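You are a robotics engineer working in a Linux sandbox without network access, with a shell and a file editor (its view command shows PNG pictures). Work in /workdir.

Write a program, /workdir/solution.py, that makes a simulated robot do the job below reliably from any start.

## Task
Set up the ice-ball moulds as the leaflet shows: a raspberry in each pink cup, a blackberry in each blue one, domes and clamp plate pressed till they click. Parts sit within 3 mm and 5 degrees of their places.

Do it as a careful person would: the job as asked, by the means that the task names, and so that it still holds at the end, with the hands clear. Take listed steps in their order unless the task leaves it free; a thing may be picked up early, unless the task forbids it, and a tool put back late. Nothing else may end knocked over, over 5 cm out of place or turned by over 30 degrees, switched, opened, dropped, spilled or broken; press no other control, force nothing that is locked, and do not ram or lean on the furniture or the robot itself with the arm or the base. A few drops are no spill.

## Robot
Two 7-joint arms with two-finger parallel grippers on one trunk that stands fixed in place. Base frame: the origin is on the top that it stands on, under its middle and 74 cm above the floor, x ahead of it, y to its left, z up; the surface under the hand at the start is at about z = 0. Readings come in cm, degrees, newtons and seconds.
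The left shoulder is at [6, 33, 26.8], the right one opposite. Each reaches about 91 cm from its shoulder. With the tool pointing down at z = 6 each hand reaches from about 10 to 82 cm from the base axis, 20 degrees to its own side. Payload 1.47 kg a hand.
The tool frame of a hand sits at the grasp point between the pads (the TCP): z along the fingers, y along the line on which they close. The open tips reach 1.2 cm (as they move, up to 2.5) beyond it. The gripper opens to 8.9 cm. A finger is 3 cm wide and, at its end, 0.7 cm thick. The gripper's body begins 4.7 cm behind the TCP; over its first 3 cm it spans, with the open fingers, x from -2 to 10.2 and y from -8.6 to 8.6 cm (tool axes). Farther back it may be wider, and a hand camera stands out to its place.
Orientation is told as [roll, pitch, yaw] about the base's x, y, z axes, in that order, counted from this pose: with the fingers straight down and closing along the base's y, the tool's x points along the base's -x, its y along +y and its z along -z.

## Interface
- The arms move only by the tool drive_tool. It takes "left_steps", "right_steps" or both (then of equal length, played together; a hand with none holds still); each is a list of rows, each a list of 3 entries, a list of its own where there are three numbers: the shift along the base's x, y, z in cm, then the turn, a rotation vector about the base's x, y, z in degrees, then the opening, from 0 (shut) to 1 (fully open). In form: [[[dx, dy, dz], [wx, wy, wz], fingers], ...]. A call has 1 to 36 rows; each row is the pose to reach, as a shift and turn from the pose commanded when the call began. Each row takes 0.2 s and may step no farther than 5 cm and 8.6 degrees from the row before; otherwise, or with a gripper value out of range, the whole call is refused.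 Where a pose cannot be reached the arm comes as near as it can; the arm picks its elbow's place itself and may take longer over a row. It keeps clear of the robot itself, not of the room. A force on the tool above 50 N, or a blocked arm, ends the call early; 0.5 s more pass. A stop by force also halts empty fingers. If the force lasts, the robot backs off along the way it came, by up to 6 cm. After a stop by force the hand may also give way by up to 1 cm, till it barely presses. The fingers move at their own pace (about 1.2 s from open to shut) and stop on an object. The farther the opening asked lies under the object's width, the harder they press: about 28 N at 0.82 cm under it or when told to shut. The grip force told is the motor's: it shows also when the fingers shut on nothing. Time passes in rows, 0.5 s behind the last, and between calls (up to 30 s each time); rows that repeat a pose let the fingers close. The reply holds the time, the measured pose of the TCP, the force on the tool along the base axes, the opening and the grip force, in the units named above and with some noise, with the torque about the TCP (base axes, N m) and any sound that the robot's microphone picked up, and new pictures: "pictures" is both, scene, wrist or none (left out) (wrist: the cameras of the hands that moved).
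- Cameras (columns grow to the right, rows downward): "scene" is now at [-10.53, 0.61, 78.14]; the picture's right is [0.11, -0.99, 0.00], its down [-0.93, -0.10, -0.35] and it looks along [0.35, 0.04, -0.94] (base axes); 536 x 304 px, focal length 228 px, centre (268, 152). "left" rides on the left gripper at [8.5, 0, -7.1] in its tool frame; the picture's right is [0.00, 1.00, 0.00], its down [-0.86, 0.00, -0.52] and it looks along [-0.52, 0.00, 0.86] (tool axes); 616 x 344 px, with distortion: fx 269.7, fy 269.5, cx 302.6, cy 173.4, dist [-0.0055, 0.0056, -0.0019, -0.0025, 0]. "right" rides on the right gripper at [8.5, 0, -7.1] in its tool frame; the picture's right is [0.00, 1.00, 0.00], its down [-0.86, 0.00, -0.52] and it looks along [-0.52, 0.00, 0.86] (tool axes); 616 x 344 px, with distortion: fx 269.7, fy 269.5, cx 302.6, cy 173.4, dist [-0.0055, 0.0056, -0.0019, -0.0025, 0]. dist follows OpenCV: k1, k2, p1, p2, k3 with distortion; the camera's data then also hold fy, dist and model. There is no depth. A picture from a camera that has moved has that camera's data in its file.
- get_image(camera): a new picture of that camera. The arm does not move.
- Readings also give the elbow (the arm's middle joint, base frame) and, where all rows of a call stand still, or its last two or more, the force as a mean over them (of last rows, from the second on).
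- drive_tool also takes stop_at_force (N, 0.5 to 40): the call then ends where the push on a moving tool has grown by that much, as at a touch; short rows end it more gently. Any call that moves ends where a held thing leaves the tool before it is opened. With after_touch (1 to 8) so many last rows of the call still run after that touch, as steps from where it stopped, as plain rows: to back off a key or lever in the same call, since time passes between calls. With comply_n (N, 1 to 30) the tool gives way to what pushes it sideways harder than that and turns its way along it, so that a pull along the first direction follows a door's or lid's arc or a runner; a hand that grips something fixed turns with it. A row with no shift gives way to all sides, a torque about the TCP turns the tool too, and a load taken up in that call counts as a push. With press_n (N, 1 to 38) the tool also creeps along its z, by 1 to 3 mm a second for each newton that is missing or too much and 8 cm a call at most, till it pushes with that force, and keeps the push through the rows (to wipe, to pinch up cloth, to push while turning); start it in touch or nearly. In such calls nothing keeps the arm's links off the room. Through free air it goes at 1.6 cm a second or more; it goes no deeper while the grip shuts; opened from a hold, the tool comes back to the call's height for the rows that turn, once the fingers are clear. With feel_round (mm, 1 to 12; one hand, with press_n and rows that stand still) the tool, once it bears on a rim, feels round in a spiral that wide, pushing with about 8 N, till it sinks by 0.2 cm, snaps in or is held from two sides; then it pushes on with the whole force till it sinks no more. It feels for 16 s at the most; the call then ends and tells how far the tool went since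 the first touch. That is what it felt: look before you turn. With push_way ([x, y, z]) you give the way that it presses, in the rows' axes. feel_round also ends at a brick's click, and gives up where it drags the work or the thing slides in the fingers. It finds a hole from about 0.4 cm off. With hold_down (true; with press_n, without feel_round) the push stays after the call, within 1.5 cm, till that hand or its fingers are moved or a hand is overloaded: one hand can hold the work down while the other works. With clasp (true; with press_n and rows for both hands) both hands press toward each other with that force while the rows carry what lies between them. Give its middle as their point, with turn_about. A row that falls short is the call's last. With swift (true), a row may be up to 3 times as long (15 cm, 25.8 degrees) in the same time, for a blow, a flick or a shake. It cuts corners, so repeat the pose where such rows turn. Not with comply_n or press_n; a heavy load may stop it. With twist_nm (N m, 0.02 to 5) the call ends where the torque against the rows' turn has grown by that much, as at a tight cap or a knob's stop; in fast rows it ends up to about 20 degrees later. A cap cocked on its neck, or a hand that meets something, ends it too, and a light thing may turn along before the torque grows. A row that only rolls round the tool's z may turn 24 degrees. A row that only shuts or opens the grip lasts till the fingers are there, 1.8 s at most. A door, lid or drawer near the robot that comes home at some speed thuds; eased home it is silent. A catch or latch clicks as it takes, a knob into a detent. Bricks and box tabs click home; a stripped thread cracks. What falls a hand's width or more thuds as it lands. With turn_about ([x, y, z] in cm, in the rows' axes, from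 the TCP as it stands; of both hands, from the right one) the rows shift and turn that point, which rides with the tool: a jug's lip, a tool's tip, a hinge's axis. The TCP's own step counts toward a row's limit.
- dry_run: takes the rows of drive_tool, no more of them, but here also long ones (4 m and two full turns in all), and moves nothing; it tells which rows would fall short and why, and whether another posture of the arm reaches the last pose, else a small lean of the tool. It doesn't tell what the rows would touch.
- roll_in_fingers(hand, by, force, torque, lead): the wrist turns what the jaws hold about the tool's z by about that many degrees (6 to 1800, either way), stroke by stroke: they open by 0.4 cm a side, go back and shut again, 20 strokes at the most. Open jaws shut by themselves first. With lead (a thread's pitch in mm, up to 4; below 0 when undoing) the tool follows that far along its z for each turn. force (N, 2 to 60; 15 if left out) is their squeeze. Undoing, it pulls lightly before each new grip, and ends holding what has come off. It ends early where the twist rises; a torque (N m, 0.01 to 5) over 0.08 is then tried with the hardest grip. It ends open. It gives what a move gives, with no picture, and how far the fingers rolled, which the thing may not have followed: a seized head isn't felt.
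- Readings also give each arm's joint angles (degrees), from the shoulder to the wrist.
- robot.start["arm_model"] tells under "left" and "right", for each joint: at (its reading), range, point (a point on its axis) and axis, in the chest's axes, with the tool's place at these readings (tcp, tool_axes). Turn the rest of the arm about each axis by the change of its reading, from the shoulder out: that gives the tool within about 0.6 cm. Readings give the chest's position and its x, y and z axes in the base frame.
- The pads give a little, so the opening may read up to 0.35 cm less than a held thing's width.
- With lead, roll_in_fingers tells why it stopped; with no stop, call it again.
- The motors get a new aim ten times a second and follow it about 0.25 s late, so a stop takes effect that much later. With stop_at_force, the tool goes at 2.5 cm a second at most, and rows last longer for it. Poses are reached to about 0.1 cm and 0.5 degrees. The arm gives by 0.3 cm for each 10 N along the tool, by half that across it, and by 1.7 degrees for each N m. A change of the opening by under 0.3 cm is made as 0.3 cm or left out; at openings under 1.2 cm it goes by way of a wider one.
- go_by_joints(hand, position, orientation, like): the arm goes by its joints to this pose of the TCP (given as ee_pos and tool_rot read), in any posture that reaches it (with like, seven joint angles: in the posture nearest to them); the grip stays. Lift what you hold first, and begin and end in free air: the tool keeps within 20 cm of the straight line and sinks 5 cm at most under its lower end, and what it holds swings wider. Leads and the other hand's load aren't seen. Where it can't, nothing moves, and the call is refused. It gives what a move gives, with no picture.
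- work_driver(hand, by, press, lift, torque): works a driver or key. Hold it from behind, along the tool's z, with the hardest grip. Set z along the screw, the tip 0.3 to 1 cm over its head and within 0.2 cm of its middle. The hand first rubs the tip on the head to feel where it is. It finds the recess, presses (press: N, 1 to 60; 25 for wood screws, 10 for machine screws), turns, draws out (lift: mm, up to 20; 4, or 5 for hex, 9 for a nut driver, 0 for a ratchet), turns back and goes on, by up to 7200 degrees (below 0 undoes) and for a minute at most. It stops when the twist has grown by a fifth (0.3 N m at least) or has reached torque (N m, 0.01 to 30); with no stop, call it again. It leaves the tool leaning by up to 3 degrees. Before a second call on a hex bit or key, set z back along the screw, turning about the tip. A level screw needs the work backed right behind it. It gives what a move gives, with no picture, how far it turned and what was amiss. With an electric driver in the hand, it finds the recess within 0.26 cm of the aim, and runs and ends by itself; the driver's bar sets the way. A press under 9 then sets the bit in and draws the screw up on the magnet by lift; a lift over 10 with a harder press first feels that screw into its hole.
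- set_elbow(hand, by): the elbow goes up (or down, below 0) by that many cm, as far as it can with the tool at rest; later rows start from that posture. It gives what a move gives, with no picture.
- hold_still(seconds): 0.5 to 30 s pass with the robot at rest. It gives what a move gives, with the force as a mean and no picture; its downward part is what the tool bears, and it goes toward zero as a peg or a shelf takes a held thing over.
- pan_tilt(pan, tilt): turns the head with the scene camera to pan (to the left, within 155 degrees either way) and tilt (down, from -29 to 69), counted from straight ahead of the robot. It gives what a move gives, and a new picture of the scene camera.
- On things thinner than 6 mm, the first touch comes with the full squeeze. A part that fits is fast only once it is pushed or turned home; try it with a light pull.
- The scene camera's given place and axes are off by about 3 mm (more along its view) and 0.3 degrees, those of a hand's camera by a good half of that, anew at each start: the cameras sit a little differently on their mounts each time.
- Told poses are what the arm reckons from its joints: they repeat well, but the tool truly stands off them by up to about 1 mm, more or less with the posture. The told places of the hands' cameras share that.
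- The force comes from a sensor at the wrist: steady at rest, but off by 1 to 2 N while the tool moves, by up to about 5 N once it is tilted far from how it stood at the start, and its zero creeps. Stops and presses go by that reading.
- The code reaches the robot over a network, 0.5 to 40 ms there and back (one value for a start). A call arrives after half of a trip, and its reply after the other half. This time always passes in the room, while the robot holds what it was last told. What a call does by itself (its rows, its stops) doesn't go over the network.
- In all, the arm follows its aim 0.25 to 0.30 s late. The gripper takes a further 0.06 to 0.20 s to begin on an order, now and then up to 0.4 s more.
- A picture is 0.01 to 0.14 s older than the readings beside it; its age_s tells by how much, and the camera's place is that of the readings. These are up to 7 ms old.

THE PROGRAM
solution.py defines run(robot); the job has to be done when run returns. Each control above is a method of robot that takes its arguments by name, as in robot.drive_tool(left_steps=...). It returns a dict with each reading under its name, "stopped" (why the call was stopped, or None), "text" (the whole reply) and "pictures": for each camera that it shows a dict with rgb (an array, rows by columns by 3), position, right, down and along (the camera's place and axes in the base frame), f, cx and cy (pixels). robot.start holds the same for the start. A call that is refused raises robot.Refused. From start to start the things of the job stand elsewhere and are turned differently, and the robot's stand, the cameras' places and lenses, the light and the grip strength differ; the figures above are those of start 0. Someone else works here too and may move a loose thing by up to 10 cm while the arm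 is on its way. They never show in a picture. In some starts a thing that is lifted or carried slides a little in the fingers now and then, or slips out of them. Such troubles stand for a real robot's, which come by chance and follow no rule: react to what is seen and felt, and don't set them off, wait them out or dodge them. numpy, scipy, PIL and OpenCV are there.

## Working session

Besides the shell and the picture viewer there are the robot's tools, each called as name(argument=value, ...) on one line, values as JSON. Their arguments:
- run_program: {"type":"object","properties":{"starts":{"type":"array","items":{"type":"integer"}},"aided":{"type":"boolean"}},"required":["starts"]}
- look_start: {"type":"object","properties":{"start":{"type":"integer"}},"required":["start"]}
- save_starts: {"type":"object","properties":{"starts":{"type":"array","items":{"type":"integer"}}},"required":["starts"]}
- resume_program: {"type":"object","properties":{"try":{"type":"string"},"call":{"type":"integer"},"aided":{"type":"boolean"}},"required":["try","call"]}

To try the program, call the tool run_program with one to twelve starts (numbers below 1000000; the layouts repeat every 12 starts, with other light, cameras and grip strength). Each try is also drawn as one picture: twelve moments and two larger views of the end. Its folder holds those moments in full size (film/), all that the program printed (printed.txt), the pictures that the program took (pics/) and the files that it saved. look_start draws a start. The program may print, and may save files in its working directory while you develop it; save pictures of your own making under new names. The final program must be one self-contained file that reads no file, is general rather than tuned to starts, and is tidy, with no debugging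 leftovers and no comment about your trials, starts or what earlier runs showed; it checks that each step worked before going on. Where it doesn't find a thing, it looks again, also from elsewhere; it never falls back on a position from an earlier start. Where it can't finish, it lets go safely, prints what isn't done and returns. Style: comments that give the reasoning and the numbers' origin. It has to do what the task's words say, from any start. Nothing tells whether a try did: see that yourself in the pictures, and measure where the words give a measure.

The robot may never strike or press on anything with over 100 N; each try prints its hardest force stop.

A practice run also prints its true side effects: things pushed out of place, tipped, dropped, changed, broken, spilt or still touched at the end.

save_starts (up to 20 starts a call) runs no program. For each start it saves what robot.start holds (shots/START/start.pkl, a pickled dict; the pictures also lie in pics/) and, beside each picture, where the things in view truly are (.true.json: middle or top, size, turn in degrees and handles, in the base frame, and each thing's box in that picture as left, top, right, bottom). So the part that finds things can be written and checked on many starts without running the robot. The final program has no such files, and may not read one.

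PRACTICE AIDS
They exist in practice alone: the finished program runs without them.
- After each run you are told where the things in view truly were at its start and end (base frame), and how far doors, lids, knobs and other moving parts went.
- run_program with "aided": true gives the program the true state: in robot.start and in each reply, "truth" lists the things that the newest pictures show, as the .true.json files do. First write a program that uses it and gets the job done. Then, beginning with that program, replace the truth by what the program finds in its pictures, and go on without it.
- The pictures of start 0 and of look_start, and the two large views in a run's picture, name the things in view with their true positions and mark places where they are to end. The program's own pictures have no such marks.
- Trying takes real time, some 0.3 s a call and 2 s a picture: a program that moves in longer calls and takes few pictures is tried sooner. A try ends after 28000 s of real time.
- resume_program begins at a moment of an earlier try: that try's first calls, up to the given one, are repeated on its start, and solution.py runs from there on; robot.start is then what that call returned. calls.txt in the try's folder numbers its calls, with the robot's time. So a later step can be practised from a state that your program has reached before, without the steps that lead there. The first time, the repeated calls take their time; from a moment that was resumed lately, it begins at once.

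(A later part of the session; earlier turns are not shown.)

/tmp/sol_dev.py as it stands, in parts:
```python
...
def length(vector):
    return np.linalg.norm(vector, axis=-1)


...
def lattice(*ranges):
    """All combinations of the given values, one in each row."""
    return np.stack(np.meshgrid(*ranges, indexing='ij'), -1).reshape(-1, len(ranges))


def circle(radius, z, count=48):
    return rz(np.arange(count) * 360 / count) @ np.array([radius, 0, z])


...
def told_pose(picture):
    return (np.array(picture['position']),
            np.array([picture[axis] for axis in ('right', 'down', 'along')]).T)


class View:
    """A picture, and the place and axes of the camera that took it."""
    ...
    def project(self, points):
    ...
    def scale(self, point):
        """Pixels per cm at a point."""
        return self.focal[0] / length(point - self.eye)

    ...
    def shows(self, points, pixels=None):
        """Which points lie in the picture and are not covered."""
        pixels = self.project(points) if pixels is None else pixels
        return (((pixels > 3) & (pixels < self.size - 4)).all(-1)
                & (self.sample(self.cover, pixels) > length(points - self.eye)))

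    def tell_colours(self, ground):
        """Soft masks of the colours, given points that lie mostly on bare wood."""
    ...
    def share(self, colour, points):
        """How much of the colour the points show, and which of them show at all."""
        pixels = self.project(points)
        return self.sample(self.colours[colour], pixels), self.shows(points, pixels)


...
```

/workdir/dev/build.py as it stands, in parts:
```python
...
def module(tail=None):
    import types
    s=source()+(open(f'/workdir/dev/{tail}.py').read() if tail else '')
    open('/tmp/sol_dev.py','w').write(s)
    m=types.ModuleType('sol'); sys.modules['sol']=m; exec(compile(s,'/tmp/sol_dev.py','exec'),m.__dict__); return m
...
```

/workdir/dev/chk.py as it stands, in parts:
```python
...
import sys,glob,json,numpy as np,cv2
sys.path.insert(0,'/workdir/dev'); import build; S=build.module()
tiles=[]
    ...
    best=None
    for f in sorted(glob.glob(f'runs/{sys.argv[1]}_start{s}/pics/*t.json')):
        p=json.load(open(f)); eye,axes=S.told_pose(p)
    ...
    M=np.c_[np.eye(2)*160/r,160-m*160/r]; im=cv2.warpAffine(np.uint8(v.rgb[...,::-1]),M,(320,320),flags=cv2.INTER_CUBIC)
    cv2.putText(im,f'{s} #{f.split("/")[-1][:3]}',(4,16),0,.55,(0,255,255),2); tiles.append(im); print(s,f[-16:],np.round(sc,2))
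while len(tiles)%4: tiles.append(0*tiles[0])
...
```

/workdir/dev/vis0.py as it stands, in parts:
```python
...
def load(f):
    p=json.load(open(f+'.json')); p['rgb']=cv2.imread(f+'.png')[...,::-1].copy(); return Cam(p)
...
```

run_program(starts=[120,121,122,123,124,125,126,127,128,129,130,131])

```text
start 120: the program ran to its end; ended at 638 s after 389 calls; force stops 0; side effects: none; picture: runs/055_start120/film.png
truly, at the start (base frame, cm): white mould tray middle [19.7, 9.5, 3.5], turned -84.0 degrees; pink mould cup middle [1.9, 20.1, 1.8], turned -62.0 degrees; large raspberry middle [22.3, 50.1, 1.6], turned -68.0 degrees; pink mould cup middle [20.9, 28.3, 1.8], turned 10.0 degrees; large raspberry middle [24.2, 45.3, 1.6], turned -18.0 degrees; blue mould cup middle [11.3, 45.0, 1.8], turned -153.0 degrees; large blackberry middle [29.0, 47.2, 1.6], turned 32.0 degrees; blue mould cup middle [36.2, 32.5, 1.8], turned -79.0 degrees; large blackberry middle [27.1, 52.0, 1.6], turned 82.0 degrees; frosted dome middle [15.3, -6.0, 2.3], turned -106.0 degrees; frosted dome middle [0.9, -9.8, 2.3], turned -123.0 degrees; frosted dome middle [27.1, -12.2, 2.3], turned 45.0 degrees; frosted dome middle [40.0, -11.6, 2.3], turned -178.0 degrees; teal clamp plate middle [32.7, -28.3, 1.7], turned -114.0 degrees; leaflet middle [54.6, 17.9, 13.3], turned -92.0 degrees
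truly, at the end (base frame, cm): white mould tray middle [19.7, 9.5, 3.5], turned -84.0 degrees; pink mould cup middle [15.0, 13.4, 2.2], turned -42.0 degrees; large raspberry middle [15.1, 13.4, 2.3], turned 60.0 degrees; pink mould cup middle [24.4, 5.6, 2.2], turned -44.0 degrees; large raspberry middle [24.4, 5.6, 2.3], turned -71.0 degrees; blue mould cup middle [15.9, 4.9, 2.2], turned 137.0 degrees; large blackberry middle [23.6, 14.2, 2.3], turned -6.0 degrees; blue mould cup middle [23.6, 14.2, 2.2], turned 32.0 degrees; large blackberry middle [15.9, 4.8, 2.3], turned 170.0 degrees; frosted dome middle [15.0, 13.4, 5.6], turned -130.0 degrees; frosted dome middle [15.9, 4.9, 5.6], turned 152.0 degrees; frosted dome middle [23.6, 14.2, 5.6], turned 96.0 degrees; frosted dome middle [24.4, 5.6, 5.6], turned 173.0 degrees; teal clamp plate middle [19.7, 9.5, 7.7], turned 5.0 degrees; walnut sleeve middle [23.1, -75.5, 2.1], turned -90.0 degrees; walnut sleeve middle [17.1, -75.5, 2.1], turned -90.0 degrees

start 121: the program ran to its end; ended at 720 s after 418 calls; force stops 0; side effects: none; picture: runs/055_start121/film.png
truly, at the start (base frame, cm): white mould tray middle [34.5, -10.1, 3.5], turned 141.0 degrees; pink mould cup middle [20.8, 6.4, 1.8], turned 28.0 degrees; large raspberry middle [5.4, 16.9, 1.6], turned -68.0 degrees; pink mould cup middle [15.1, -25.6, 1.8], turned 107.0 degrees; large raspberry middle [7.3, 12.0, 1.6], turned -18.0 degrees; blue mould cup middle [-3.4, -18.0, 1.8], turned -45.0 degrees; large blackberry middle [12.2, 14.0, 1.6], turned 32.0 degrees; blue mould cup middle [12.2, -4.8, 1.8], turned 19.0 degrees; large blackberry middle [10.3, 18.8, 1.6], turned 82.0 degrees; frosted dome middle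 [34.4, -33.3, 2.3], turned 81.0 degrees; frosted dome middle [44.6, -30.2, 2.3], turned -57.0 degrees; frosted dome middle [48.1, -18.4, 2.3], turned -84.0 degrees; frosted dome middle [40.4, -50.3, 2.3], turned -4.0 degrees; teal clamp plate middle [58.2, -43.8, 1.7], turned 14.0 degrees; leaflet middle [50.2, 6.0, 13.3], turned -48.0 degrees
truly, at the end (base frame, cm): white mould tray middle [34.1, -10.4, 3.5], turned 139.0 degrees; pink mould cup middle [40.3, -9.9, 2.2], turned -26.0 degrees; pink mould cup middle [28.1, -10.8, 2.2], turned 138.0 degrees; large raspberry middle [40.2, -10.0, 2.3], turned 127.0 degrees; blue mould cup middle [34.7, -16.4, 2.2], turned 19.0 degrees; blue mould cup middle [33.7, -4.2, 2.2], turned 117.0 degrees; frosted dome middle [34.7, -16.4, 5.6], turned 70.0 degrees; frosted dome middle [33.7, -4.2, 5.6], turned -6.0 degrees; frosted dome middle [40.3, -9.9, 5.6], turned -94.0 degrees; frosted dome middle [28.1, -10.8, 5.6], turned 166.0 degrees; teal clamp plate middle [34.1, -10.4, 7.7], turned -41.0 degrees
blue cup: the blue cup does not go down into its place

start 122: the program ran to its end; ended at 633 s after 374 calls; force stops 0; side effects: none; picture: runs/055_start122/film.png
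truly, at the start (base frame, cm): white mould tray middle [23.9, 5.4, 3.5], turned -96.0 degrees; pink mould cup middle [17.5, 21.4, 1.8], turned 161.0 degrees; pink mould cup middle [36.4, 30.9, 1.8], turned -80.0 degrees; large blackberry middle [36.4, 42.5, 1.6], turned 32.0 degrees; blue mould cup middle [42.3, 17.8, 1.8], turned -123.0 degrees; frosted dome middle [27.7, -8.9, 2.3], turned -86.0 degrees; frosted dome middle [29.6, -23.5, 2.3], turned 72.0 degrees; frosted dome middle [40.6, -20.1, 2.3], turned -94.0 degrees; frosted dome middle [38.9, -4.0, 2.3], turned -178.0 degrees; teal clamp plate middle [34.3, -39.7, 1.7], turned 116.0 degrees; leaflet middle [61.8, 14.8, 13.3], turned -102.0 degrees; square berry dish middle [33.0, 43.9, 0.5], turned -68.0 degrees
truly, at the end (base frame, cm): white mould tray middle [23.9, 5.4, 3.5], turned -96.0 degrees; pink mould cup middle [20.1, 10.2, 2.2], turned -69.0 degrees; large raspberry middle [20.1, 10.1, 2.3], turned -64.0 degrees; pink mould cup middle [27.9, 0.7, 2.2], turned -130.0 degrees; large raspberry middle [27.8, 0.7, 2.3], turned -146.0 degrees; blue mould cup middle [19.3, 1.5, 2.2], turned 169.0 degrees; large blackberry middle [28.8, 9.3, 2.3], turned -31.0 degrees; blue mould cup middle [28.7, 9.3, 2.2], turned -128.0 degrees; large blackberry middle [19.3, 1.5, 2.3], turned 111.0 degrees; frosted dome middle [20.1, 10.2, 5.6], turned -76.0 degrees; frosted dome middle [19.3, 1.5, 5.6], turned 66.0 degrees; frosted dome middle [28.7, 9.3, 5.6], turned -40.0 degrees; frosted dome middle [27.9, 0.7, 5.6], turned 161.0 degrees; teal clamp plate middle [23.9, 5.4, 7.7], turned 174.0 degrees

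start 123: the program ran to its end; ended at 645 s after 366 calls; force stops 0; side effects: none; picture: runs/055_start123/film.png
truly, at the start (base frame, cm): white mould tray middle [35.2, -18.2, 3.5], turned -47.0 degrees; pink mould cup middle [18.0, -10.7, 1.8], turned 40.0 degrees; large raspberry middle [5.8, 13.6, 1.6], turned -12.0 degrees; pink mould cup middle [10.6, -5.1, 1.8], turned -141.0 degrees; blue mould cup middle [15.9, -26.4, 1.8], turned 48.0 degrees; blue mould cup middle [23.3, 3.1, 1.8], turned -129.0 degrees; large blackberry middle [6.9, 18.7, 1.6], turned 138.0 degrees; frosted dome middle [64.4, -30.9, 2.3], turned 125.0 degrees; frosted dome middle [28.4, -32.3, 2.3], turned -53.0 degrees; frosted dome middle [48.0, -31.6, 2.3], turned 158.0 degrees; frosted dome middle [60.8, -49.3, 2.3], turned -49.0 degrees; teal clamp plate middle [45.5, -62.9, 1.7], turned -90.0 degrees; leaflet middle [60.9, -1.7, 13.3], turned -52.0 degrees
truly, at the end (base frame, cm): white mould tray middle [35.2, -18.2, 3.5], turned -48.0 degrees; pink mould cup middle [41.4, -18.5, 2.2], turned 98.0 degrees; large raspberry middle [29.2, -17.9, 2.3], turned -76.0 degrees; pink mould cup middle [29.2, -17.8, 2.2], turned 97.0 degrees; large raspberry middle [41.3, -18.5, 2.3], turned -86.0 degrees; blue mould cup middle [34.9, -24.3, 2.2], turned -62.0 degrees; large blackberry middle [35.6, -12.1, 2.3], turned 26.0 degrees; blue mould cup middle [35.6, -12.1, 2.2], turned -58.0 degrees; large blackberry middle [34.9, -24.3, 2.3], turned -47.0 degrees; frosted dome middle [29.2, -17.8, 5.6], turned -148.0 degrees; frosted dome middle [34.9, -24.3, 5.6], turned -44.0 degrees; frosted dome middle [41.3, -18.5, 5.6], turned -174.0 degrees;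 frosted dome middle [35.6, -12.1, 5.6], turned 5.0 degrees; teal clamp plate middle [35.2, -18.2, 7.7], turned -48.0 degrees

start 124: the program ran to its end; ended at 668 s after 385 calls; force stops 0; side effects: none; picture: runs/055_start124/film.png
truly, at the start (base frame, cm): white mould tray middle [29.0, 16.1, 3.5], turned 91.0 degrees; pink mould cup middle [39.6, 47.8, 1.8], turned -86.0 degrees; large raspberry middle [23.5, 53.8, 1.6], turned -86.0 degrees; pink mould cup middle [28.2, 66.0, 1.8], turned -92.0 degrees; large raspberry middle [23.9, 48.6, 1.6], turned -36.0 degrees; blue mould cup middle [11.7, 46.5, 1.8], turned 89.0 degrees; large blackberry middle [29.1, 49.0, 1.6], turned 14.0 degrees; blue mould cup middle [34.4, 31.1, 1.8], turned -92.0 degrees; large blackberry middle [28.7, 54.2, 1.6], turned 64.0 degrees; frosted dome middle [12.6, -20.8, 2.3], turned 73.0 degrees; frosted dome middle [23.8, -2.2, 2.3], turned -101.0 degrees; frosted dome middle [21.8, -17.8, 2.3], turned 46.0 degrees; frosted dome middle [41.8, -1.8, 2.3], turned 3.0 degrees; teal clamp plate middle [36.4, -24.1, 1.7], turned -114.0 degrees; leaflet middle [58.4, 27.7, 13.3], turned -98.0 degrees; square berry dish middle [26.3, 51.4, 0.5], turned -86.0 degrees
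truly, at the end (base frame, cm): white mould tray middle [29.2, 15.9, 3.5], turned 89.0 degrees; pink mould cup middle [25.1, 20.4, 2.2], turned -161.0 degrees; pink mould cup middle [33.4, 11.5, 2.2], turned 169.0 degrees; large raspberry middle [33.4, 11.6, 2.3], turned -84.0 degrees; blue mould cup middle [24.9, 11.7, 2.2], turned 133.0 degrees; large blackberry middle [33.6, 20.1, 2.3], turned 65.0 degrees; blue mould cup middle [33.7, 20.1, 2.2], turned -51.0 degrees; frosted dome middle [24.9, 11.7, 5.6], turned -63.0 degrees; frosted dome middle [33.4, 11.5, 5.6], turned -57.0 degrees; frosted dome middle [25.1, 20.4, 5.6], turned 75.0 degrees; frosted dome middle [33.7, 20.1, 5.6], turned 46.0 degrees; teal clamp plate middle [29.2, 15.9, 7.7], turned -91.0 degrees; walnut sleeve middle [22.1, -70.5, 2.1], turned -90.0 degrees; walnut sleeve middle [28.1, -70.5, 2.1], turned -90.0 degrees
dome: the dome is not between the fingers
dome: the dome is not where it was seen

start 125: the program ran to its end; ended at 798 s after 483 calls; force stops 0; side effects: none; picture: runs/055_start125/film.png
truly, at the start (base frame, cm): white mould tray middle [29.7, -16.6, 3.5], turned -45.0 degrees; pink mould cup middle [14.8, -25.2, 1.8], turned 5.0 degrees; large raspberry middle [7.1, 14.1, 1.6], turned -44.0 degrees; pink mould cup middle [2.6, -12.0, 1.8], turned -49.0 degrees; large raspberry middle [10.8, 10.4, 1.6], turned 6.0 degrees; blue mould cup middle [12.0, -6.5, 1.8], turned 52.0 degrees; large blackberry middle [14.5, 14.1, 1.6], turned 56.0 degrees; blue mould cup middle [23.8, -2.9, 1.8], turned -52.0 degrees; large blackberry middle [10.8, 17.8, 1.6], turned 106.0 degrees; frosted dome middle [35.7, -31.9, 2.3], turned -115.0 degrees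; frosted dome middle [25.1, -44.6, 2.3], turned 150.0 degrees; frosted dome middle [48.1, -32.3, 2.3], turned 147.0 degrees; frosted dome middle [53.5, -25.4, 2.3], turned 34.0 degrees; teal clamp plate middle [52.7, -54.7, 1.7], turned -80.0 degrees; leaflet middle [52.5, 5.0, 13.3], turned -36.0 degrees
truly, at the end (base frame, cm): white mould tray middle [29.6, -16.7, 3.5], turned -45.0 degrees; pink mould cup middle [23.6, -16.7, 2.2], turned -49.0 degrees; large raspberry middle [35.8, -16.6, 2.3], turned 106.0 degrees; pink mould cup middle [35.8, -16.6, 2.2], turned 11.0 degrees; large raspberry middle [23.7, -16.8, 2.1], turned -5.0 degrees; blue mould cup middle [29.7, -22.9, 2.2], turned 21.0 degrees; large blackberry middle [29.7, -22.8, 2.3], turned -126.0 degrees; blue mould cup middle [29.7, -10.7, 2.2], turned 23.0 degrees; large blackberry middle [29.7, -10.6, 2.3], turned 68.0 degrees; frosted dome middle [23.6, -16.7, 5.6], turned -145.0 degrees; frosted dome middle [29.7, -22.9, 5.6], turned -179.0 degrees; frosted dome middle [35.8, -16.6, 5.6], turned 177.0 degrees; frosted dome middle [29.7, -10.7, 5.6], turned 65.0 degrees; teal clamp plate middle [29.6, -16.7, 7.7], turned -44.0 degrees
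pink cup: the pink cup is not in the fingers

start 126: the program ran to its end; ended at 679 s after 394 calls; force stops 0; side effects: none; picture: runs/055_start126/film.png
truly, at the start (base frame, cm): white mould tray middle [35.3, 14.4, 3.5], turned -39.0 degrees; pink mould cup middle [24.0, 31.7, 1.8], turned 105.0 degrees; large raspberry middle [53.6, 55.0, 1.6], turned -155.0 degrees; pink mould cup middle [54.3, 32.0, 1.8], turned -63.0 degrees; large raspberry middle [48.9, 52.7, 1.6], turned -105.0 degrees; blue mould cup middle [47.4, 25.3, 1.8], turned 67.0 degrees; large blackberry middle [51.1, 48.0, 1.6], turned -55.0 degrees; blue mould cup middle [31.7, 38.6, 1.8], turned -74.0 degrees; large blackberry middle [55.8, 50.3, 1.6], turned -5.0 degrees; frosted dome middle [14.5, -4.8, 2.3], turned 53.0 degrees; frosted dome middle [12.6, 22.4, 2.3], turned 156.0 degrees; frosted dome middle [1.5, 13.8, 2.3], turned -21.0 degrees; frosted dome middle [21.6, 2.4, 2.3], turned 110.0 degrees; teal clamp plate middle [5.4, -13.7, 1.7], turned -54.0 degrees; leaflet middle [60.9, 4.8, 13.3], turned -124.0 degrees; square berry dish middle [52.4, 51.5, 0.5], turned -155.0 degrees
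truly, at the end (base frame, cm): white mould tray middle [35.3, 14.5, 3.5], turned -39.0 degrees; pink mould cup middle [34.7, 20.6, 2.2], turned 68.0 degrees; pink mould cup middle [36.1, 8.5, 2.2], turned -143.0 degrees; large raspberry middle [35.8, 8.2, 2.2], turned 175.0 degrees; blue mould cup middle [41.5, 15.1, 2.2], turned 90.0 degrees; large blackberry middle [41.5, 15.1, 2.3], turned -60.0 degrees; blue mould cup middle [29.4, 13.8, 2.2], turned -6.0 degrees; frosted dome middle [41.5, 15.1, 5.6], turned 105.0 degrees; frosted dome middle [29.4, 13.8, 5.6], turned 133.0 degrees; frosted dome middle [34.7, 20.6, 5.6], turned -60.0 degrees; frosted dome middle [36.1, 8.5, 5.6], turned 131.0 degrees; teal clamp plate middle [35.3, 14.5, 7.7], turned -39.0 degrees
pink cup: the pink cup is not between the fingers
pink cup: the pink cup is not where it was seen

start 127: the program ran to its end; ended at 638 s after 378 calls; force stops 0; side effects: none; picture: runs/055_start127/film.png
truly, at the start (base frame, cm): white mould tray middle [29.0, -7.6, 3.5], turned 79.0 degrees; pink mould cup middle [18.8, 36.1, 1.8], turned -120.0 degrees; large raspberry middle [24.0, 24.1, 1.6], turned -90.0 degrees; pink mould cup middle [11.2, -11.0, 1.8], turned -77.0 degrees; large raspberry middle [24.0, 18.9, 1.6], turned -40.0 degrees; blue mould cup middle [49.3, 8.8, 1.8], turned -68.0 degrees; large blackberry middle [29.2, 18.9, 1.6], turned 10.0 degrees; blue mould cup middle [3.4, 20.4, 1.8], turned -121.0 degrees; large blackberry middle [29.2, 24.1, 1.6], turned 60.0 degrees; frosted dome middle [25.7, -24.6, 2.3], turned 120.0 degrees; frosted dome middle [35.6, -23.8, 2.3], turned 171.0 degrees; frosted dome middle [36.2, -51.8, 2.3],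 turned -36.0 degrees; leaflet middle [59.1, -24.1, 13.3], turned -69.0 degrees; square berry dish middle [26.6, 21.5, 0.5], turned -90.0 degrees
truly, at the end (base frame, cm): white mould tray middle [29.0, -7.6, 3.5], turned 79.0 degrees; pink mould cup middle [25.7, -2.5, 2.2], turned 18.0 degrees; large raspberry middle [32.4, -12.5, 2.3], turned 139.0 degrees; pink mould cup middle [32.5, -12.6, 2.2], turned -44.0 degrees; large raspberry middle [25.9, -2.7, 2.2], turned -82.0 degrees; blue mould cup middle [34.1, -4.2, 2.2], turned -79.0 degrees; large blackberry middle [24.1, -11.0, 2.3], turned 46.0 degrees; blue mould cup middle [24.1, -11.0, 2.2], turned -26.0 degrees; large blackberry middle [34.2, -4.1, 2.3], turned 32.0 degrees; frosted dome middle [25.7, -2.5, 5.6], turned 154.0 degrees; frosted dome middle [24.1, -11.0, 5.6], turned -148.0 degrees; frosted dome middle [32.5, -12.6, 5.6], turned 173.0 degrees; frosted dome middle [34.1, -4.2, 5.6], turned 43.0 degrees; teal clamp plate middle [29.0, -7.6, 7.7], turned -101.0 degrees

start 128: the program ran to its end; ended at 623 s after 364 calls; force stops 0; side effects: none; picture: runs/055_start128/film.png
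truly, at the start (base frame, cm): white mould tray middle [37.2, 15.3, 3.5], turned -49.0 degrees; pink mould cup middle [31.1, 54.4, 1.8], turned 160.0 degrees; large raspberry middle [55.2, 49.6, 1.6], turned -135.0 degrees; pink mould cup middle [28.9, 33.7, 1.8], turned 108.0 degrees; large raspberry middle [51.5, 45.9, 1.6], turned -85.0 degrees; blue mould cup middle [62.0, 36.4, 1.8], turned -100.0 degrees; large blackberry middle [55.2, 42.2, 1.6], turned -35.0 degrees; blue mould cup middle [43.7, 34.7, 1.8], turned 10.0 degrees; large blackberry middle [58.9, 45.9, 1.6], turned 15.0 degrees; frosted dome middle [17.5, 5.8, 2.3], turned -114.0 degrees; frosted dome middle [11.2, 15.4, 2.3], turned 59.0 degrees; frosted dome middle [25.5, -3.6, 2.3], turned -30.0 degrees; frosted dome middle [23.3, 26.2, 2.3], turned 146.0 degrees; teal clamp plate middle [10.3, -15.0, 1.7], turned -79.0 degrees; leaflet middle [54.5, 0.4, 13.3], turned -132.0 degrees; square berry dish middle [55.2, 45.9, 0.5], turned -135.0 degrees
truly, at the end (base frame, cm): white mould tray middle [37.2, 15.3, 3.5], turned -50.0 degrees; pink mould cup middle [36.8, 9.2, 2.2], turned 35.0 degrees; pink mould cup middle [37.7, 21.5, 2.2], turned -169.0 degrees; large raspberry middle [36.8, 9.3, 2.3], turned -160.0 degrees; blue mould cup middle [31.2, 15.9, 2.2], turned 136.0 degrees; large blackberry middle [43.4, 14.9, 2.3], turned -67.0 degrees; blue mould cup middle [43.4, 14.9, 2.2], turned 6.0 degrees; frosted dome middle [43.4, 14.9, 5.6], turned -73.0 degrees; frosted dome middle [31.2, 15.9, 5.6], turned 70.0 degrees; frosted dome middle [36.8, 9.2, 5.6], turned -5.0 degrees; frosted dome middle [37.7, 21.5, 5.6], turned 157.0 degrees; teal clamp plate middle [37.2, 15.3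, 7.7], turned -49.0 degrees

start 129: the program ran to its end; ended at 722 s after 416 calls; force stops 0; side effects: none; picture: runs/055_start129/film.png
truly, at the start (base frame, cm): white mould tray middle [24.6, -9.6, 3.5], turned -52.0 degrees; pink mould cup middle [9.4, 15.5, 1.8], turned -77.0 degrees; large raspberry middle [-7.1, 12.8, 1.6], turned -45.0 degrees; pink mould cup middle [11.9, 3.0, 1.8], turned 21.0 degrees; large raspberry middle [-3.5, 9.1, 1.6], turned 5.0 degrees; large blackberry middle [0.2, 12.8, 1.6], turned 55.0 degrees; blue mould cup middle [-9.5, 26.5, 1.8], turned 36.0 degrees; large blackberry middle [-3.5, 16.5, 1.6], turned 105.0 degrees; frosted dome middle [13.8, -23.1, 2.3], turned 134.0 degrees; frosted dome middle [39.5, -32.2, 2.3], turned 122.0 degrees; frosted dome middle [41.2, -48.3, 2.3], turned 105.0 degrees; frosted dome middle [33.6, -23.0, 2.3], turned -73.0 degrees; teal clamp plate middle [64.6, -35.2, 1.7], turned 11.0 degrees; leaflet middle [52.3, 2.4, 13.3], turned -36.0 degrees
truly, at the end (base frame, cm): white mould tray middle [24.6, -9.6, 3.5], turned -52.0 degrees; pink mould cup middle [30.7, -10.5, 2.2], turned -98.0 degrees; large raspberry middle [30.6, -10.4, 2.3], turned 127.0 degrees; pink mould cup middle [18.6, -8.8, 2.2], turned 74.0 degrees; large raspberry middle [18.6, -8.8, 2.3], turned -135.0 degrees; blue mould cup middle [23.9, -15.6, 2.2], turned -114.0 degrees; large blackberry middle [23.9, -15.6, 2.3], turned -2.0 degrees; blue mould cup middle [25.5, -3.6, 2.2], turned -47.0 degrees; frosted dome middle [23.9, -15.6, 5.6], turned 142.0 degrees; frosted dome middle [18.6, -8.8, 5.6], turned -125.0 degrees; frosted dome middle [25.5, -3.6, 5.6], turned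 -172.0 degrees; frosted dome middle [30.7, -10.5, 5.6], turned -65.0 degrees; teal clamp plate middle [24.6, -9.6, 7.7], turned 38.0 degrees
raspberry: no free way was found for the right arm

start 130: the program ran to its end; ended at 678 s after 389 calls; force stops 0; side effects: none; picture: runs/055_start130/film.png
truly, at the start (base frame, cm): white mould tray middle [32.2, -14.8, 3.5], turned 88.0 degrees; pink mould cup middle [29.0, 1.0, 1.8], turned 139.0 degrees; large raspberry middle [23.5, 27.3, 1.6], turned -89.0 degrees; pink mould cup middle [17.6, 4.9, 1.8], turned -122.0 degrees; large raspberry middle [23.6, 22.1, 1.6], turned -39.0 degrees; blue mould cup middle [43.1, 17.0, 1.8], turned -92.0 degrees; large blackberry middle [28.8, 22.3, 1.6], turned 11.0 degrees; blue mould cup middle [13.0, 16.0, 1.8], turned -164.0 degrees; large blackberry middle [28.7, 27.5, 1.6], turned 61.0 degrees; frosted dome middle [15.7, -21.4, 2.3], turned 19.0 degrees; frosted dome middle [44.4, -31.6, 2.3], turned 3.0 degrees; frosted dome middle [30.0, -41.5, 2.3], turned -103.0 degrees; frosted dome middle [26.2, -29.7, 2.3], turned -59.0 degrees; teal clamp plate middle [25.9, -56.5, 1.7], turned 74.0 degrees; leaflet middle [62.6, -18.8, 13.3], turned -101.0 degrees; square berry dish middle [26.2, 24.8, 0.5], turned -89.0 degrees
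truly, at the end (base frame, cm): white mould tray middle [32.2, -14.9, 3.5], turned 88.0 degrees; pink mould cup middle [28.1, -10.6, 2.2], turned 48.0 degrees; large raspberry middle [36.4, -19.3, 2.3], turned 135.0 degrees; pink mould cup middle [36.4, -19.3, 2.2], turned -108.0 degrees; large raspberry middle [28.1, -10.6, 2.3], turned 21.0 degrees; blue mould cup middle [36.7, -10.8, 2.2], turned -34.0 degrees; large blackberry middle [27.9, -19.2, 2.3], turned -80.0 degrees; blue mould cup middle [27.9, -19.2, 2.2], turned 149.0 degrees; frosted dome middle [28.1, -10.6, 5.6], turned -147.0 degrees; frosted dome middle [27.9, -19.2, 5.6], turned -13.0 degrees; frosted dome middle [36.4, -19.3, 5.6], turned -120.0 degrees; frosted dome middle [36.7, -10.8, 5.6], turned -1.0 degrees; teal clamp plate middle [32.2, -14.9, 7.7], turned 89.0 degrees
dome: what was taken for a dome does not look like one from close by

start 131: the program ran to its end; ended at 652 s after 393 calls; force stops 0; side effects: none; picture: runs/055_start131/film.png
truly, at the start (base frame, cm): white mould tray middle [42.5, 17.9, 3.5], turned 131.0 degrees; pink mould cup middle [36.4, 38.7, 1.8], turned -127.0 degrees; large raspberry middle [59.9, 48.6, 1.6], turned -158.0 degrees; pink mould cup middle [39.5, 62.0, 1.8], turned 30.0 degrees; large raspberry middle [55.1, 46.7, 1.6], turned -108.0 degrees; blue mould cup middle [57.5, 25.8, 1.8], turned 31.0 degrees; large blackberry middle [57.1, 41.9, 1.6], turned -58.0 degrees; blue mould cup middle [41.5, 51.1, 1.8], turned -151.0 degrees; large blackberry middle [61.9, 43.8, 1.6], turned -8.0 degrees; frosted dome middle [26.7, 23.5, 2.3], turned 54.0 degrees; frosted dome middle [15.7, 18.1, 2.3], turned -139.0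 degrees; frosted dome middle [27.6, 6.5, 2.3], turned -105.0 degrees; frosted dome middle [20.8, -8.8, 2.3], turned -97.0 degrees; teal clamp plate middle [1.0, -16.5, 1.7], turned -52.0 degrees; leaflet middle [57.3, -2.4, 13.3], turned -143.0 degrees; square berry dish middle [58.5, 45.3, 0.5], turned -158.0 degrees
truly, at the end (base frame, cm): white mould tray middle [42.6, 17.9, 3.5], turned 131.0 degrees; pink mould cup middle [42.2, 11.8, 2.2], turned 97.0 degrees; pink mould cup middle [43.1, 24.0, 2.2], turned 12.0 degrees; large raspberry middle [43.1, 23.9, 2.3], turned -20.0 degrees; blue mould cup middle [48.7, 17.3, 2.2], turned 41.0 degrees; blue mould cup middle [36.5, 18.4, 2.2], turned 54.0 degrees; large blackberry middle [48.6, 17.3, 2.3], turned -28.0 degrees; frosted dome middle [43.1, 24.0, 5.6], turned 36.0 degrees; frosted dome middle [36.5, 18.4, 5.6], turned -53.0 degrees; frosted dome middle [42.2, 11.8, 5.6], turned -94.0 degrees; frosted dome middle [48.7, 17.3, 5.6], turned -42.0 degrees; teal clamp plate middle [42.6, 17.9, 7.7], turned 131.0 degrees
pink cup: the left arm was stopped on its way: stopped (left hand): the held thing left the tool; the commanded pose is now the measured one
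pink cup: the pink cup is upside down and needs another grip
pink cup: the pink cup is upright and needs another grip
pink cup: the pink cup is upside down and needs another grip
pink cup: the pink cup is upright and needs another grip
blue cup: the tray is not to be seen under the hand
```

```bash
cd /workdir
python3 dev/chk.py 055 '120 19.7 9.5 -84;121 34.1 -10.4 139;122 23.9 5.4 -96;123 35.2 -18.2 -48;124 29.2 15.9 89;125 29.6 -16.7 -45;126 35.3 14.5 -39;127 29 -7.6 79;128 37.2 15.3 -50;129 24.6 -9.6 -52;130 32.2 -14.9 88;131 42.6 17.9 131'; ls runs/055_start126; head -c 1500 runs/055_start126/calls.txt
```

```text
120 cs/307_left.json [1.  0.  1.  0.6]
121 s/355_right.json [0.9  0.82 0.58 0.04]
122 s/294_right.json [1.   0.73 0.76 0.77]
123 s/313_right.json [0.   0.87 1.   0.95]
124 cs/297_left.json [1.   0.93 1.   0.  ]
125 s/431_right.json [0.01 0.82 0.96 0.91]
126 cs/308_left.json [0.38 0.83 0.9  0.99]
127 s/297_right.json [1.   0.75 0.83 0.72]
128 cs/279_left.json [0.6  0.75 0.81 1.  ]
129 cs/343_left.json [0.98 0.02 1.   0.85]
130 s/306_right.json [0.67 0.83 1.   0.77]
131 cs/311_left.json [0.79 0.97 0.81 0.71]
calls.txt
film
film.png
pics
printed.txt
solution.py
1 1.1 s drive_tool
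2 1.9 s drive_tool
3 3.0 s pan_tilt
4 9.4 s go_by_joints
5 11.8 s go_by_joints
6 14.5 s go_by_joints
7 16.0 s go_by_joints
8 17.3 s pan_tilt
9 19.0 s pan_tilt
10 21.1 s pan_tilt
11 23.0 s drive_tool
12 25.6 s go_by_joints
13 26.4 s drive_tool
14 27.5 s drive_tool
15 29.5 s go_by_joints
16 30.3 s drive_tool
17 31.5 s drive_tool
18 33.1 s go_by_joints
19 33.9 s drive_tool
20 37.7 s drive_tool
21 40.0 s go_by_joints
22 40.8 s drive_tool
23 41.9 s drive_tool
24 46.3 s drive_tool
25 47.0 s drive_tool
26 49.1 s drive_tool
27 51.1 s drive_tool
28 53.6 s go_by_joints
29 54.4 s drive_tool
30 56.1 s drive_tool
31 59.9 s drive_tool
32 60.7 s drive_tool
33 61.6 s drive_tool
34 65.3 s drive_tool
35 66.9 s drive_tool
36 68.9 s drive_tool
37 70.1 s drive_tool
38 70.8 s drive_tool
39 74.5 s drive_tool
40 76.0 s go_by_joints
41 76.8 s drive_tool
42 78.0 s drive_tool
43 82.5 s drive_tool
44 83.3 s drive_tool
45 85.4 s drive_tool
46 87.4 s drive_tool
47 89.6 s go_by_joints
48 90.3 s drive_tool
49 91.2 s drive_tool
50 94.6 s drive_tool
51 95.4 s drive_tool
52 96.3 s drive_tool
53 100.0 s drive_tool
54 101.6 s drive_tool
55 103.5 s drive_tool
56 104.7 s drive_tool
57 105.5 s drive_tool
58 110.0 s go_by_joints
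59 111.2 s drive_tool
60 113.6 s go_by_joints
61 115.9 s go_by_joints
62 117.8 s go_by_joints
63 120.5 s go_by_joints
64 122.0 s drive_tool
65 123.3 s drive_tool
66 127.9 s drive_tool
67 128.8 s drive_tool
68 130.1 s drive_tool
69 132.2 s drive_tool
70 134.4 s drive_tool
7
```

View /workdir/view/a.png

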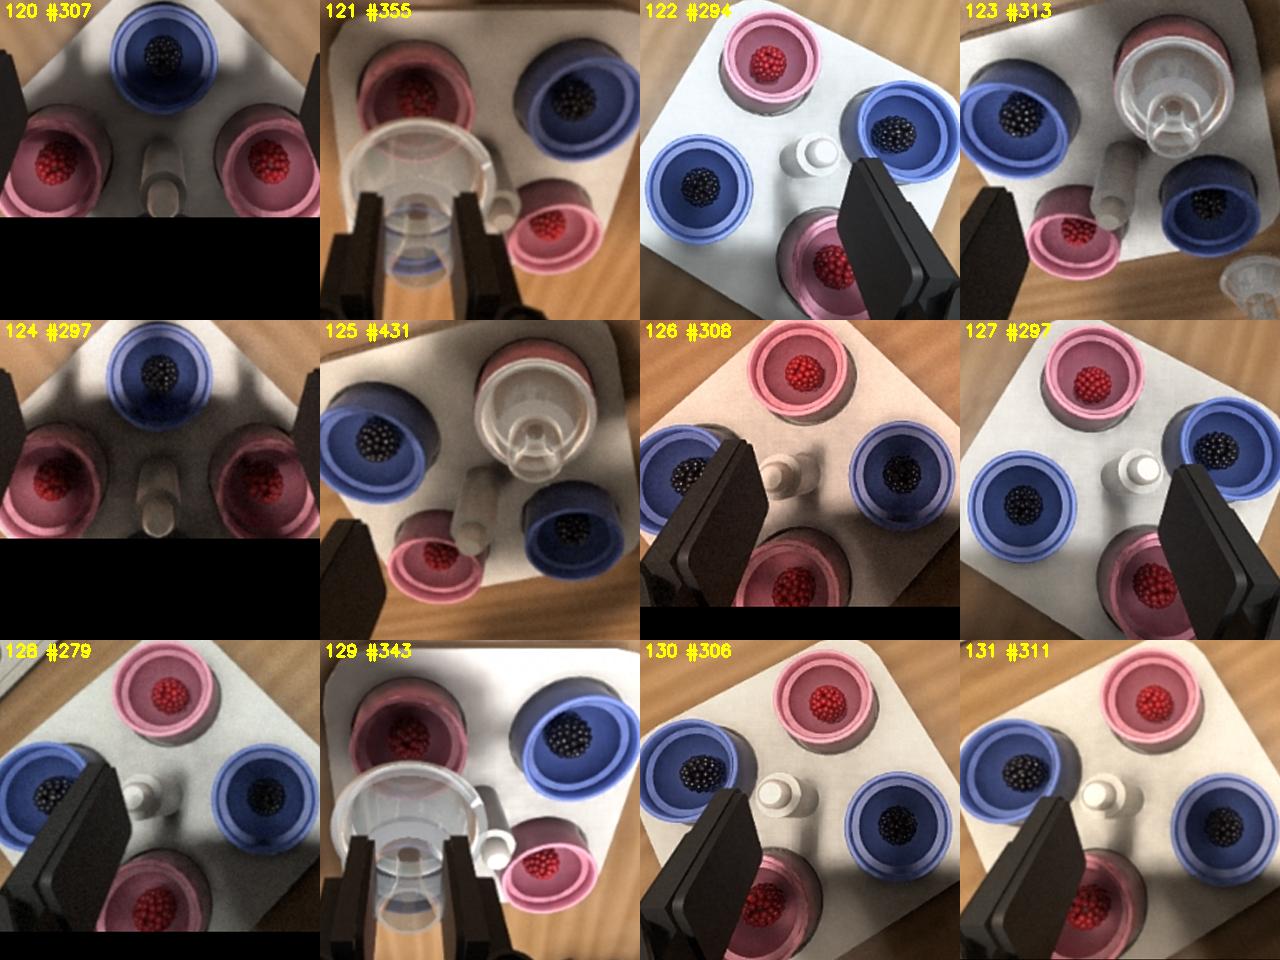

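```bash
cd /workdir; cat > dev/chk2.py <<'E'
"""chk2.py NNN 'start x y; ...' : the last close pictures of one well before its dome, cropped"""
import sys,glob,json,numpy as np,cv2
sys.path.insert(0,'/workdir/dev'); import build; S=build.module()
tiles=[]
for item in sys.argv[2].split(';'):
    s,x,y=item.split(); w=np.array([float(x),float(y),2.3]); best=None
    for f in sorted(glob.glob(f'runs/{sys.argv[1]}_start{s}/pics/*t.json')):
        p=json.load(open(f)); eye,axes=S.told_pose(p)
        if S.length(eye-w)>27 or S.length((eye-w)[:2])>7: continue
        p['rgb']=cv2.imread(f[:-4]+'png')[...,::-1]; v=S.View(p,eye,axes,.1); v.tell_colours(w*(1,1,0)+S.circle(16,0,200))
        pts=w+np.vstack([S.circle(r,0,12) for r in(.3,.6)]); k=[(lambda a:(a[0]*a[1]).mean())(v.share(col,pts)) for col in('red','black')]
        ring=w+S.circle(2.3,1.0,24); q=[(lambda a:(a[0]*a[1]).mean())(v.share(col,ring)) for col in('pink','blue')]
        t=max(k[0]*q[0],k[1]*q[1])
        if best is None or t>best[0]: best=t,v,f
    t,v,f=best; m=v.project(w+1.3*S.UP); r=4*v.scale(w)
    im=cv2.warpAffine(np.uint8(v.rgb[...,::-1]),np.c_[np.eye(2)*80/r,80-m*80/r],(160,160),flags=cv2.INTER_CUBIC)
    im=np.uint8(255*(im/255)**.7); cv2.drawMarker(im,tuple(int(a) for a in 80+(v.project(w)-m)*80/r),(0,255,0),0,8)
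    cv2.putText(im,f'{s} #{f.split("/")[-1][:3]}',(4,14),0,.45,(0,255,255),1); tiles.append(im)
while len(tiles)%6: tiles.append(0*tiles[0])
cv2.imwrite('view/b.png',np.vstack([np.hstack(tiles[i:i+6]) for i in range(0,len(tiles),6)]))
E
python3 dev/chk2.py 055 '121 34.7 -16.4;121 33.7 -4.2;121 28.1 -10.8;124 24.9 11.7;124 25.1 20.4;129 25.5 -3.6;126 29.4 13.8;126 34.7 20.6;126 36.1 8.5;128 31.2 15.9;128 37.7 21.5;130 36.7 -10.8;131 36.5 18.4;131 42.2 11.8;125 23.6 -16.7;127 25.7 -2.5'; ls runs/055_start131/pics | grep png | head -30 | tr '\n' ' '
```

```text
000_left.png 000_right.png 000_scene.png 003_scene.png 010_scene.png 011_scene.png 012_scene.png 016_left.png 020_left.png 026_left.png 030_left.png 033_left.png 037_left.png 040_left.png 044_left.png 048_left.png 053_left.png 056_left.png 064_left.png 068_left.png 072_left.png 077_left.png 080_left.png 088_left.png 092_left.png 096_left.png 101_left.png 104_left.png 113_left.png 116_left.png 
```

View /workdir/view/b.png

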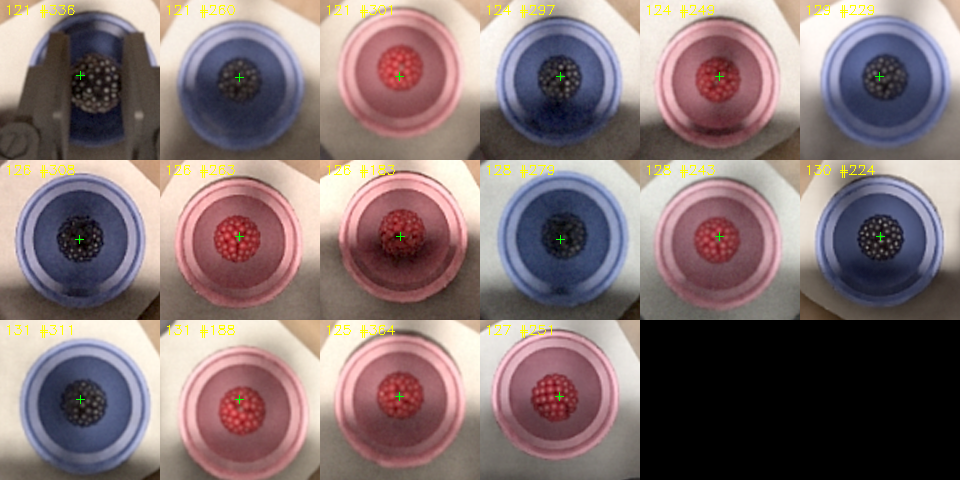

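```bash
cd /workdir; cat > dev/chk3.py <<'E'
"""chk3.py NNN 'start x y; ...' : one row of close crops of a well, through time"""
import sys,glob,json,numpy as np,cv2
sys.path.insert(0,'/workdir/dev'); import build; S=build.module()
rows=[]
for item in sys.argv[2].split(';'):
    s,x,y,a=item.split(); w=np.array([float(x),float(y),2.3]); tiles=[]
    for f in sorted(glob.glob(f'runs/{sys.argv[1]}_start{s}/pics/*t.json')):
        p=json.load(open(f)); eye,axes=S.told_pose(p)
        if int(f.split('/')[-1][:3])<int(a) or S.length(eye-w)>27 or S.length((eye-w)[:2])>13: continue
        p['rgb']=cv2.imread(f[:-4]+'png')[...,::-1]; v=S.View(p,eye,axes,.1)
        if not v.shows(w[None])[0]: continue
        g=S.lattice(np.linspace(3.3,-3.3,130),np.linspace(3.3,-3.3,130),[0])+w; px=np.float32(v.project(g)).reshape(130,130,2)
        im=cv2.remap(np.uint8(v.rgb[...,::-1]),px[...,0],px[...,1],cv2.INTER_CUBIC); im=np.uint8(255*(im/255)**.7)
        cv2.circle(im,(65,65),24,(0,255,0),1); cv2.putText(im,f'{s} #{f.split("/")[-1][:3]}',(4,14),0,.45,(0,255,255),1); tiles.append(im)
    tiles=tiles[:10]
    while len(tiles)<10: tiles.append(0*tiles[0])
    rows.append(np.hstack(tiles))
cv2.imwrite('view/b.png',np.vstack(rows))
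E
python3 dev/chk3.py 055 '126 36.1 8.5 170;125 23.6 -16.7 370;127 25.7 -2.5 240;121 34.7 -16.4 330'; python3 - <<'E'
import cv2,numpy as np
ims=[cv2.resize(cv2.imread(f'/workdir/runs/055_start131/pics/{n:03d}_left.png'),None,fx=.66,fy=.66,interpolation=cv2.INTER_AREA) for n in (64,68,72,77,80,88,92,96,101)]
for im,n in zip(ims,(64,68,72,77,80,88,92,96,101)): cv2.putText(im,str(n),(4,14),0,.5,(0,255,255),1)
cv2.imwrite('/workdir/view/a.png',np.vstack([np.hstack(ims[i:i+3]) for i in(0,3,6)]))
E
```

```text
(no output)
```

View /workdir/view/b.png

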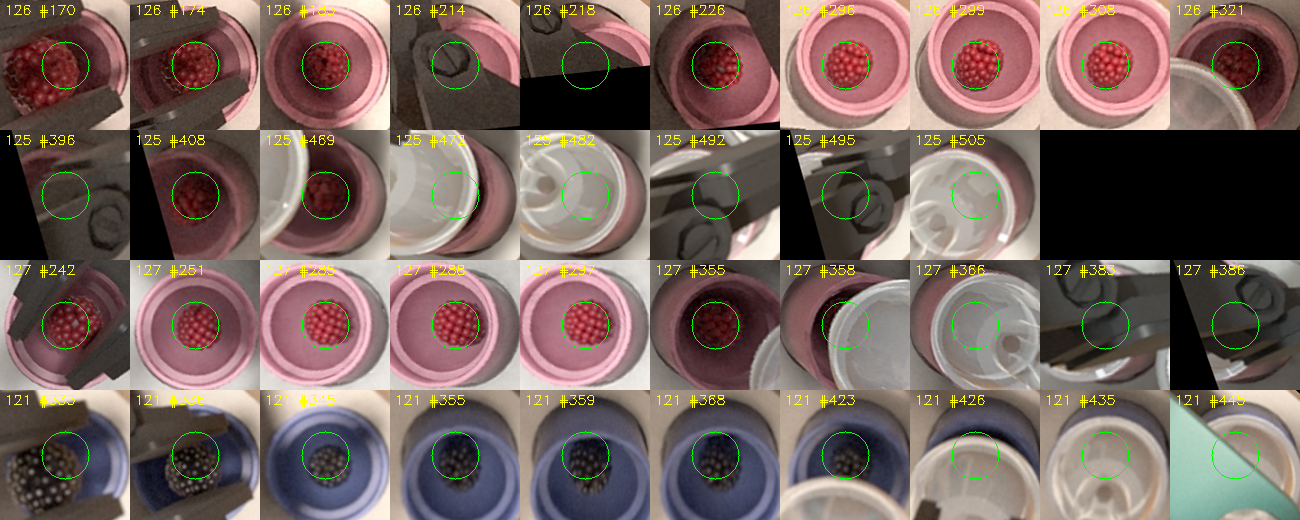

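View /workdir/view/a.png

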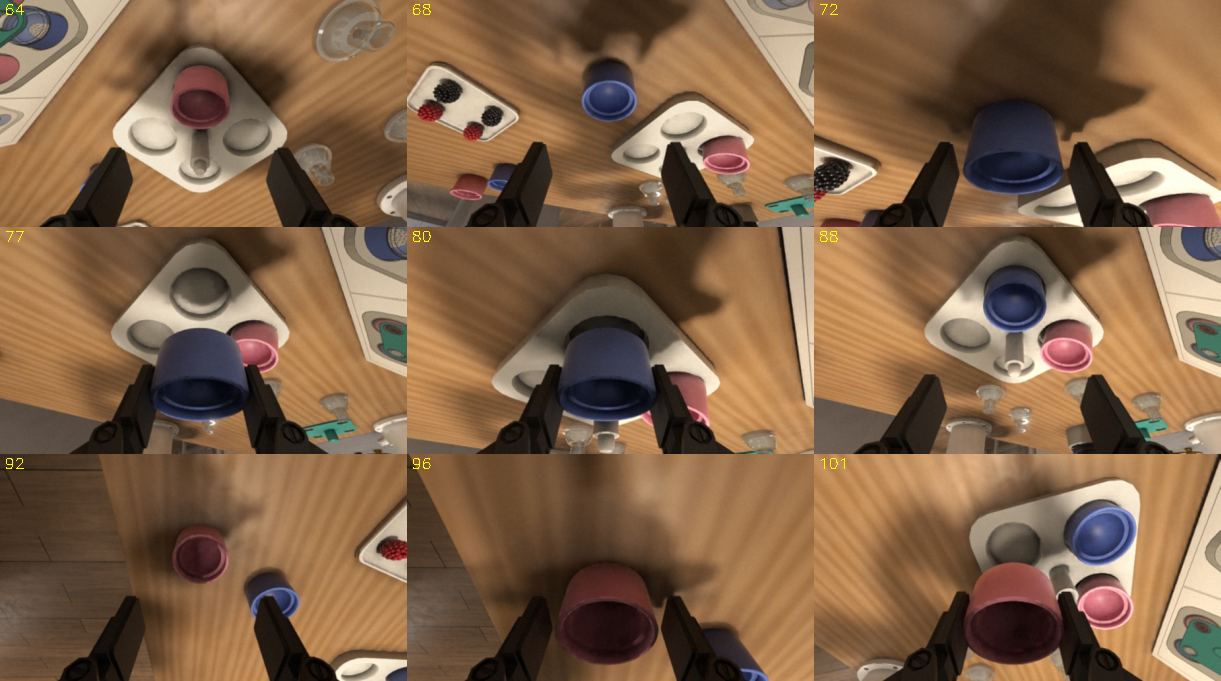

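```bash
cd /workdir; python3 - <<'E'
import cv2,numpy as np
N=(26,30,33,37,40,44)
ims=[cv2.resize(cv2.imread(f'/workdir/runs/055_start131/pics/{n:03d}_left.png'),None,fx=.66,fy=.66,interpolation=cv2.INTER_AREA) for n in N]
for im,n in zip(ims,N): cv2.putText(im,str(n),(4,14),0,.5,(0,255,255),1)
cv2.imwrite('/workdir/view/a.png',np.vstack([np.hstack(ims[i:i+3]) for i in(0,3)]))
E
cat dev/s12.py | head -40; cat dev/s13.py | head -30; ls -la /tmp/polar.pkl
```

```text
exec(open('dev/v1.py').read().split("if __name__=='__main__' and len(sys.argv)>1")[0])
import glob
from multiprocessing import Pool
RAD=np.arange(0.5,2.95,0.05)
def polar(v,t):
    ring=circle(1,0)@t.axes.T; P=t.place+3.6*t.axes[:,2]+RAD[:,None,None]*ring; u=v.project(P)
    k=np.argmin(ring@(v.eye-t.place))
    return np.roll(np.log(6+map_coordinates(v.tones[...,0],[u[...,1],u[...,0]],order=1,mode='nearest')),24-k,1)
FOOT={('041_start10',n) for n in (151,204,207)}|{('045_start69',111),('045_start69',114)}
def one(d):
    out=[]; run=d[5:]; L=load(run); b=body_at(L,0); room=Room(); inv=0
    for n,(name,kw,r) in enumerate(L):
        if isinstance(r,str) or kw.get('pictures')!='wrist': continue
        h=hand_of(kw); w=r[h+'_gripper_width']
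        if not 10<r[h+'_ee_pos'][2]<16.5: continue
        T=[(t,th) for t,th in truth_things(r) if th.shape is CUP]
        T=[(t,th) for t,th in T if t.get('tilt',0)>170 and run[:3]!='044' or abs(w-7.5)<.15 and length((th.place-r[h+'_ee_pos'])[:2])<12]
        if not T: continue
        b=body_at(L,n); P,A=b.pose(h); aim=P-A[:,2]*(P[2]-3)/A[2,2]; v=b.view(h,room)
        for t,th in T:
            tilt=t.get('tilt',0)
            if tilt<170 and length((th.place-aim)[:2])>3.5: continue
            if not v.shows(th.place+circle(2.9,3.6)).all() or v.scale(th.place)<9: continue
            if tilt>170 and (any('berry' in x['name'] and x['centre'][2]>3.5 for x in r['truth']) or w<7): continue
            if 80<tilt<100:
                th.place[2]=0; f,s=fit_on_side(v,th,[])
                if s<.5: continue
                f=max((f,f.on_side(f.yaw+180)),key=lambda c:c.axes[:,2]@(v.eye-c.middle)); lab='lying'
            else: f,s=fit(v,[th.moved(th.place+(.3,.2,0),np.eye(3))],[],level_freedoms(1.0)); lab='inv' if tilt>170 else 'up' if tilt<5 else 'lean'
            top=f.place+3.6*f.axes[:,2]
            out.append((lab,run,n,th.kind[:4],round(float(s),2),round(float(f.axes[:,2]@(v.eye-top)/length(v.eye-top)),2),polar(v,f)))
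    _B.clear(); return out
with Pool(4) as p: R=sum(p.map(one,sorted(glob.glob('runs/03[5789]_*')+glob.glob('runs/04[0-5]_*')),1),[]) if 0 else sum(map(one,sorted(d for d in glob.glob('runs/03[5789]_*')+glob.glob('runs/04[0125]_*'))),[])
pickle.dump((RAD,R),open('/tmp/polar.pkl','wb')); import collections; print(collections.Counter(r[0] for r in R))
import pickle,numpy as np
from scipy.ndimage import uniform_filter1d as U
RAD,R=pickle.load(open('/tmp/polar.pkl','rb'))
def m(p,lo=1.2,hi=2.5,q=75):
    k=(RAD>lo-.01)&(RAD<hi+.01); x=RAD[k]; a=U(p[k],5,axis=1,mode='wrap')
    res=a-np.polynomial.polynomial.polyval(x,np.polynomial.polynomial.polyfit(x,a,2)).T
    return np.percentile(res.std(0),q)
for name,f in (('q50',lambda p:m(p,q=50)),('q50 2.4',lambda p:m(p,1.0,2.4,50)),('q75',m)):
    print(name)
    for lab in ('up','lean','inv'):
        v=np.sort([f(r[-1]) for r in R if r[0]==lab])*1000; print(' ',lab,len(v),v[:5].round(),np.median(v).round(),v[-5:].round())
    print('  lying',[(r[1][:3]+r[1][9:],r[2],r[5],round(f(r[-1])*1000)) for r in R if r[0]=='lying'])
-rw-r--r-- 1 agent agent 2674830 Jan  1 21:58 /tmp/polar.pkl
```

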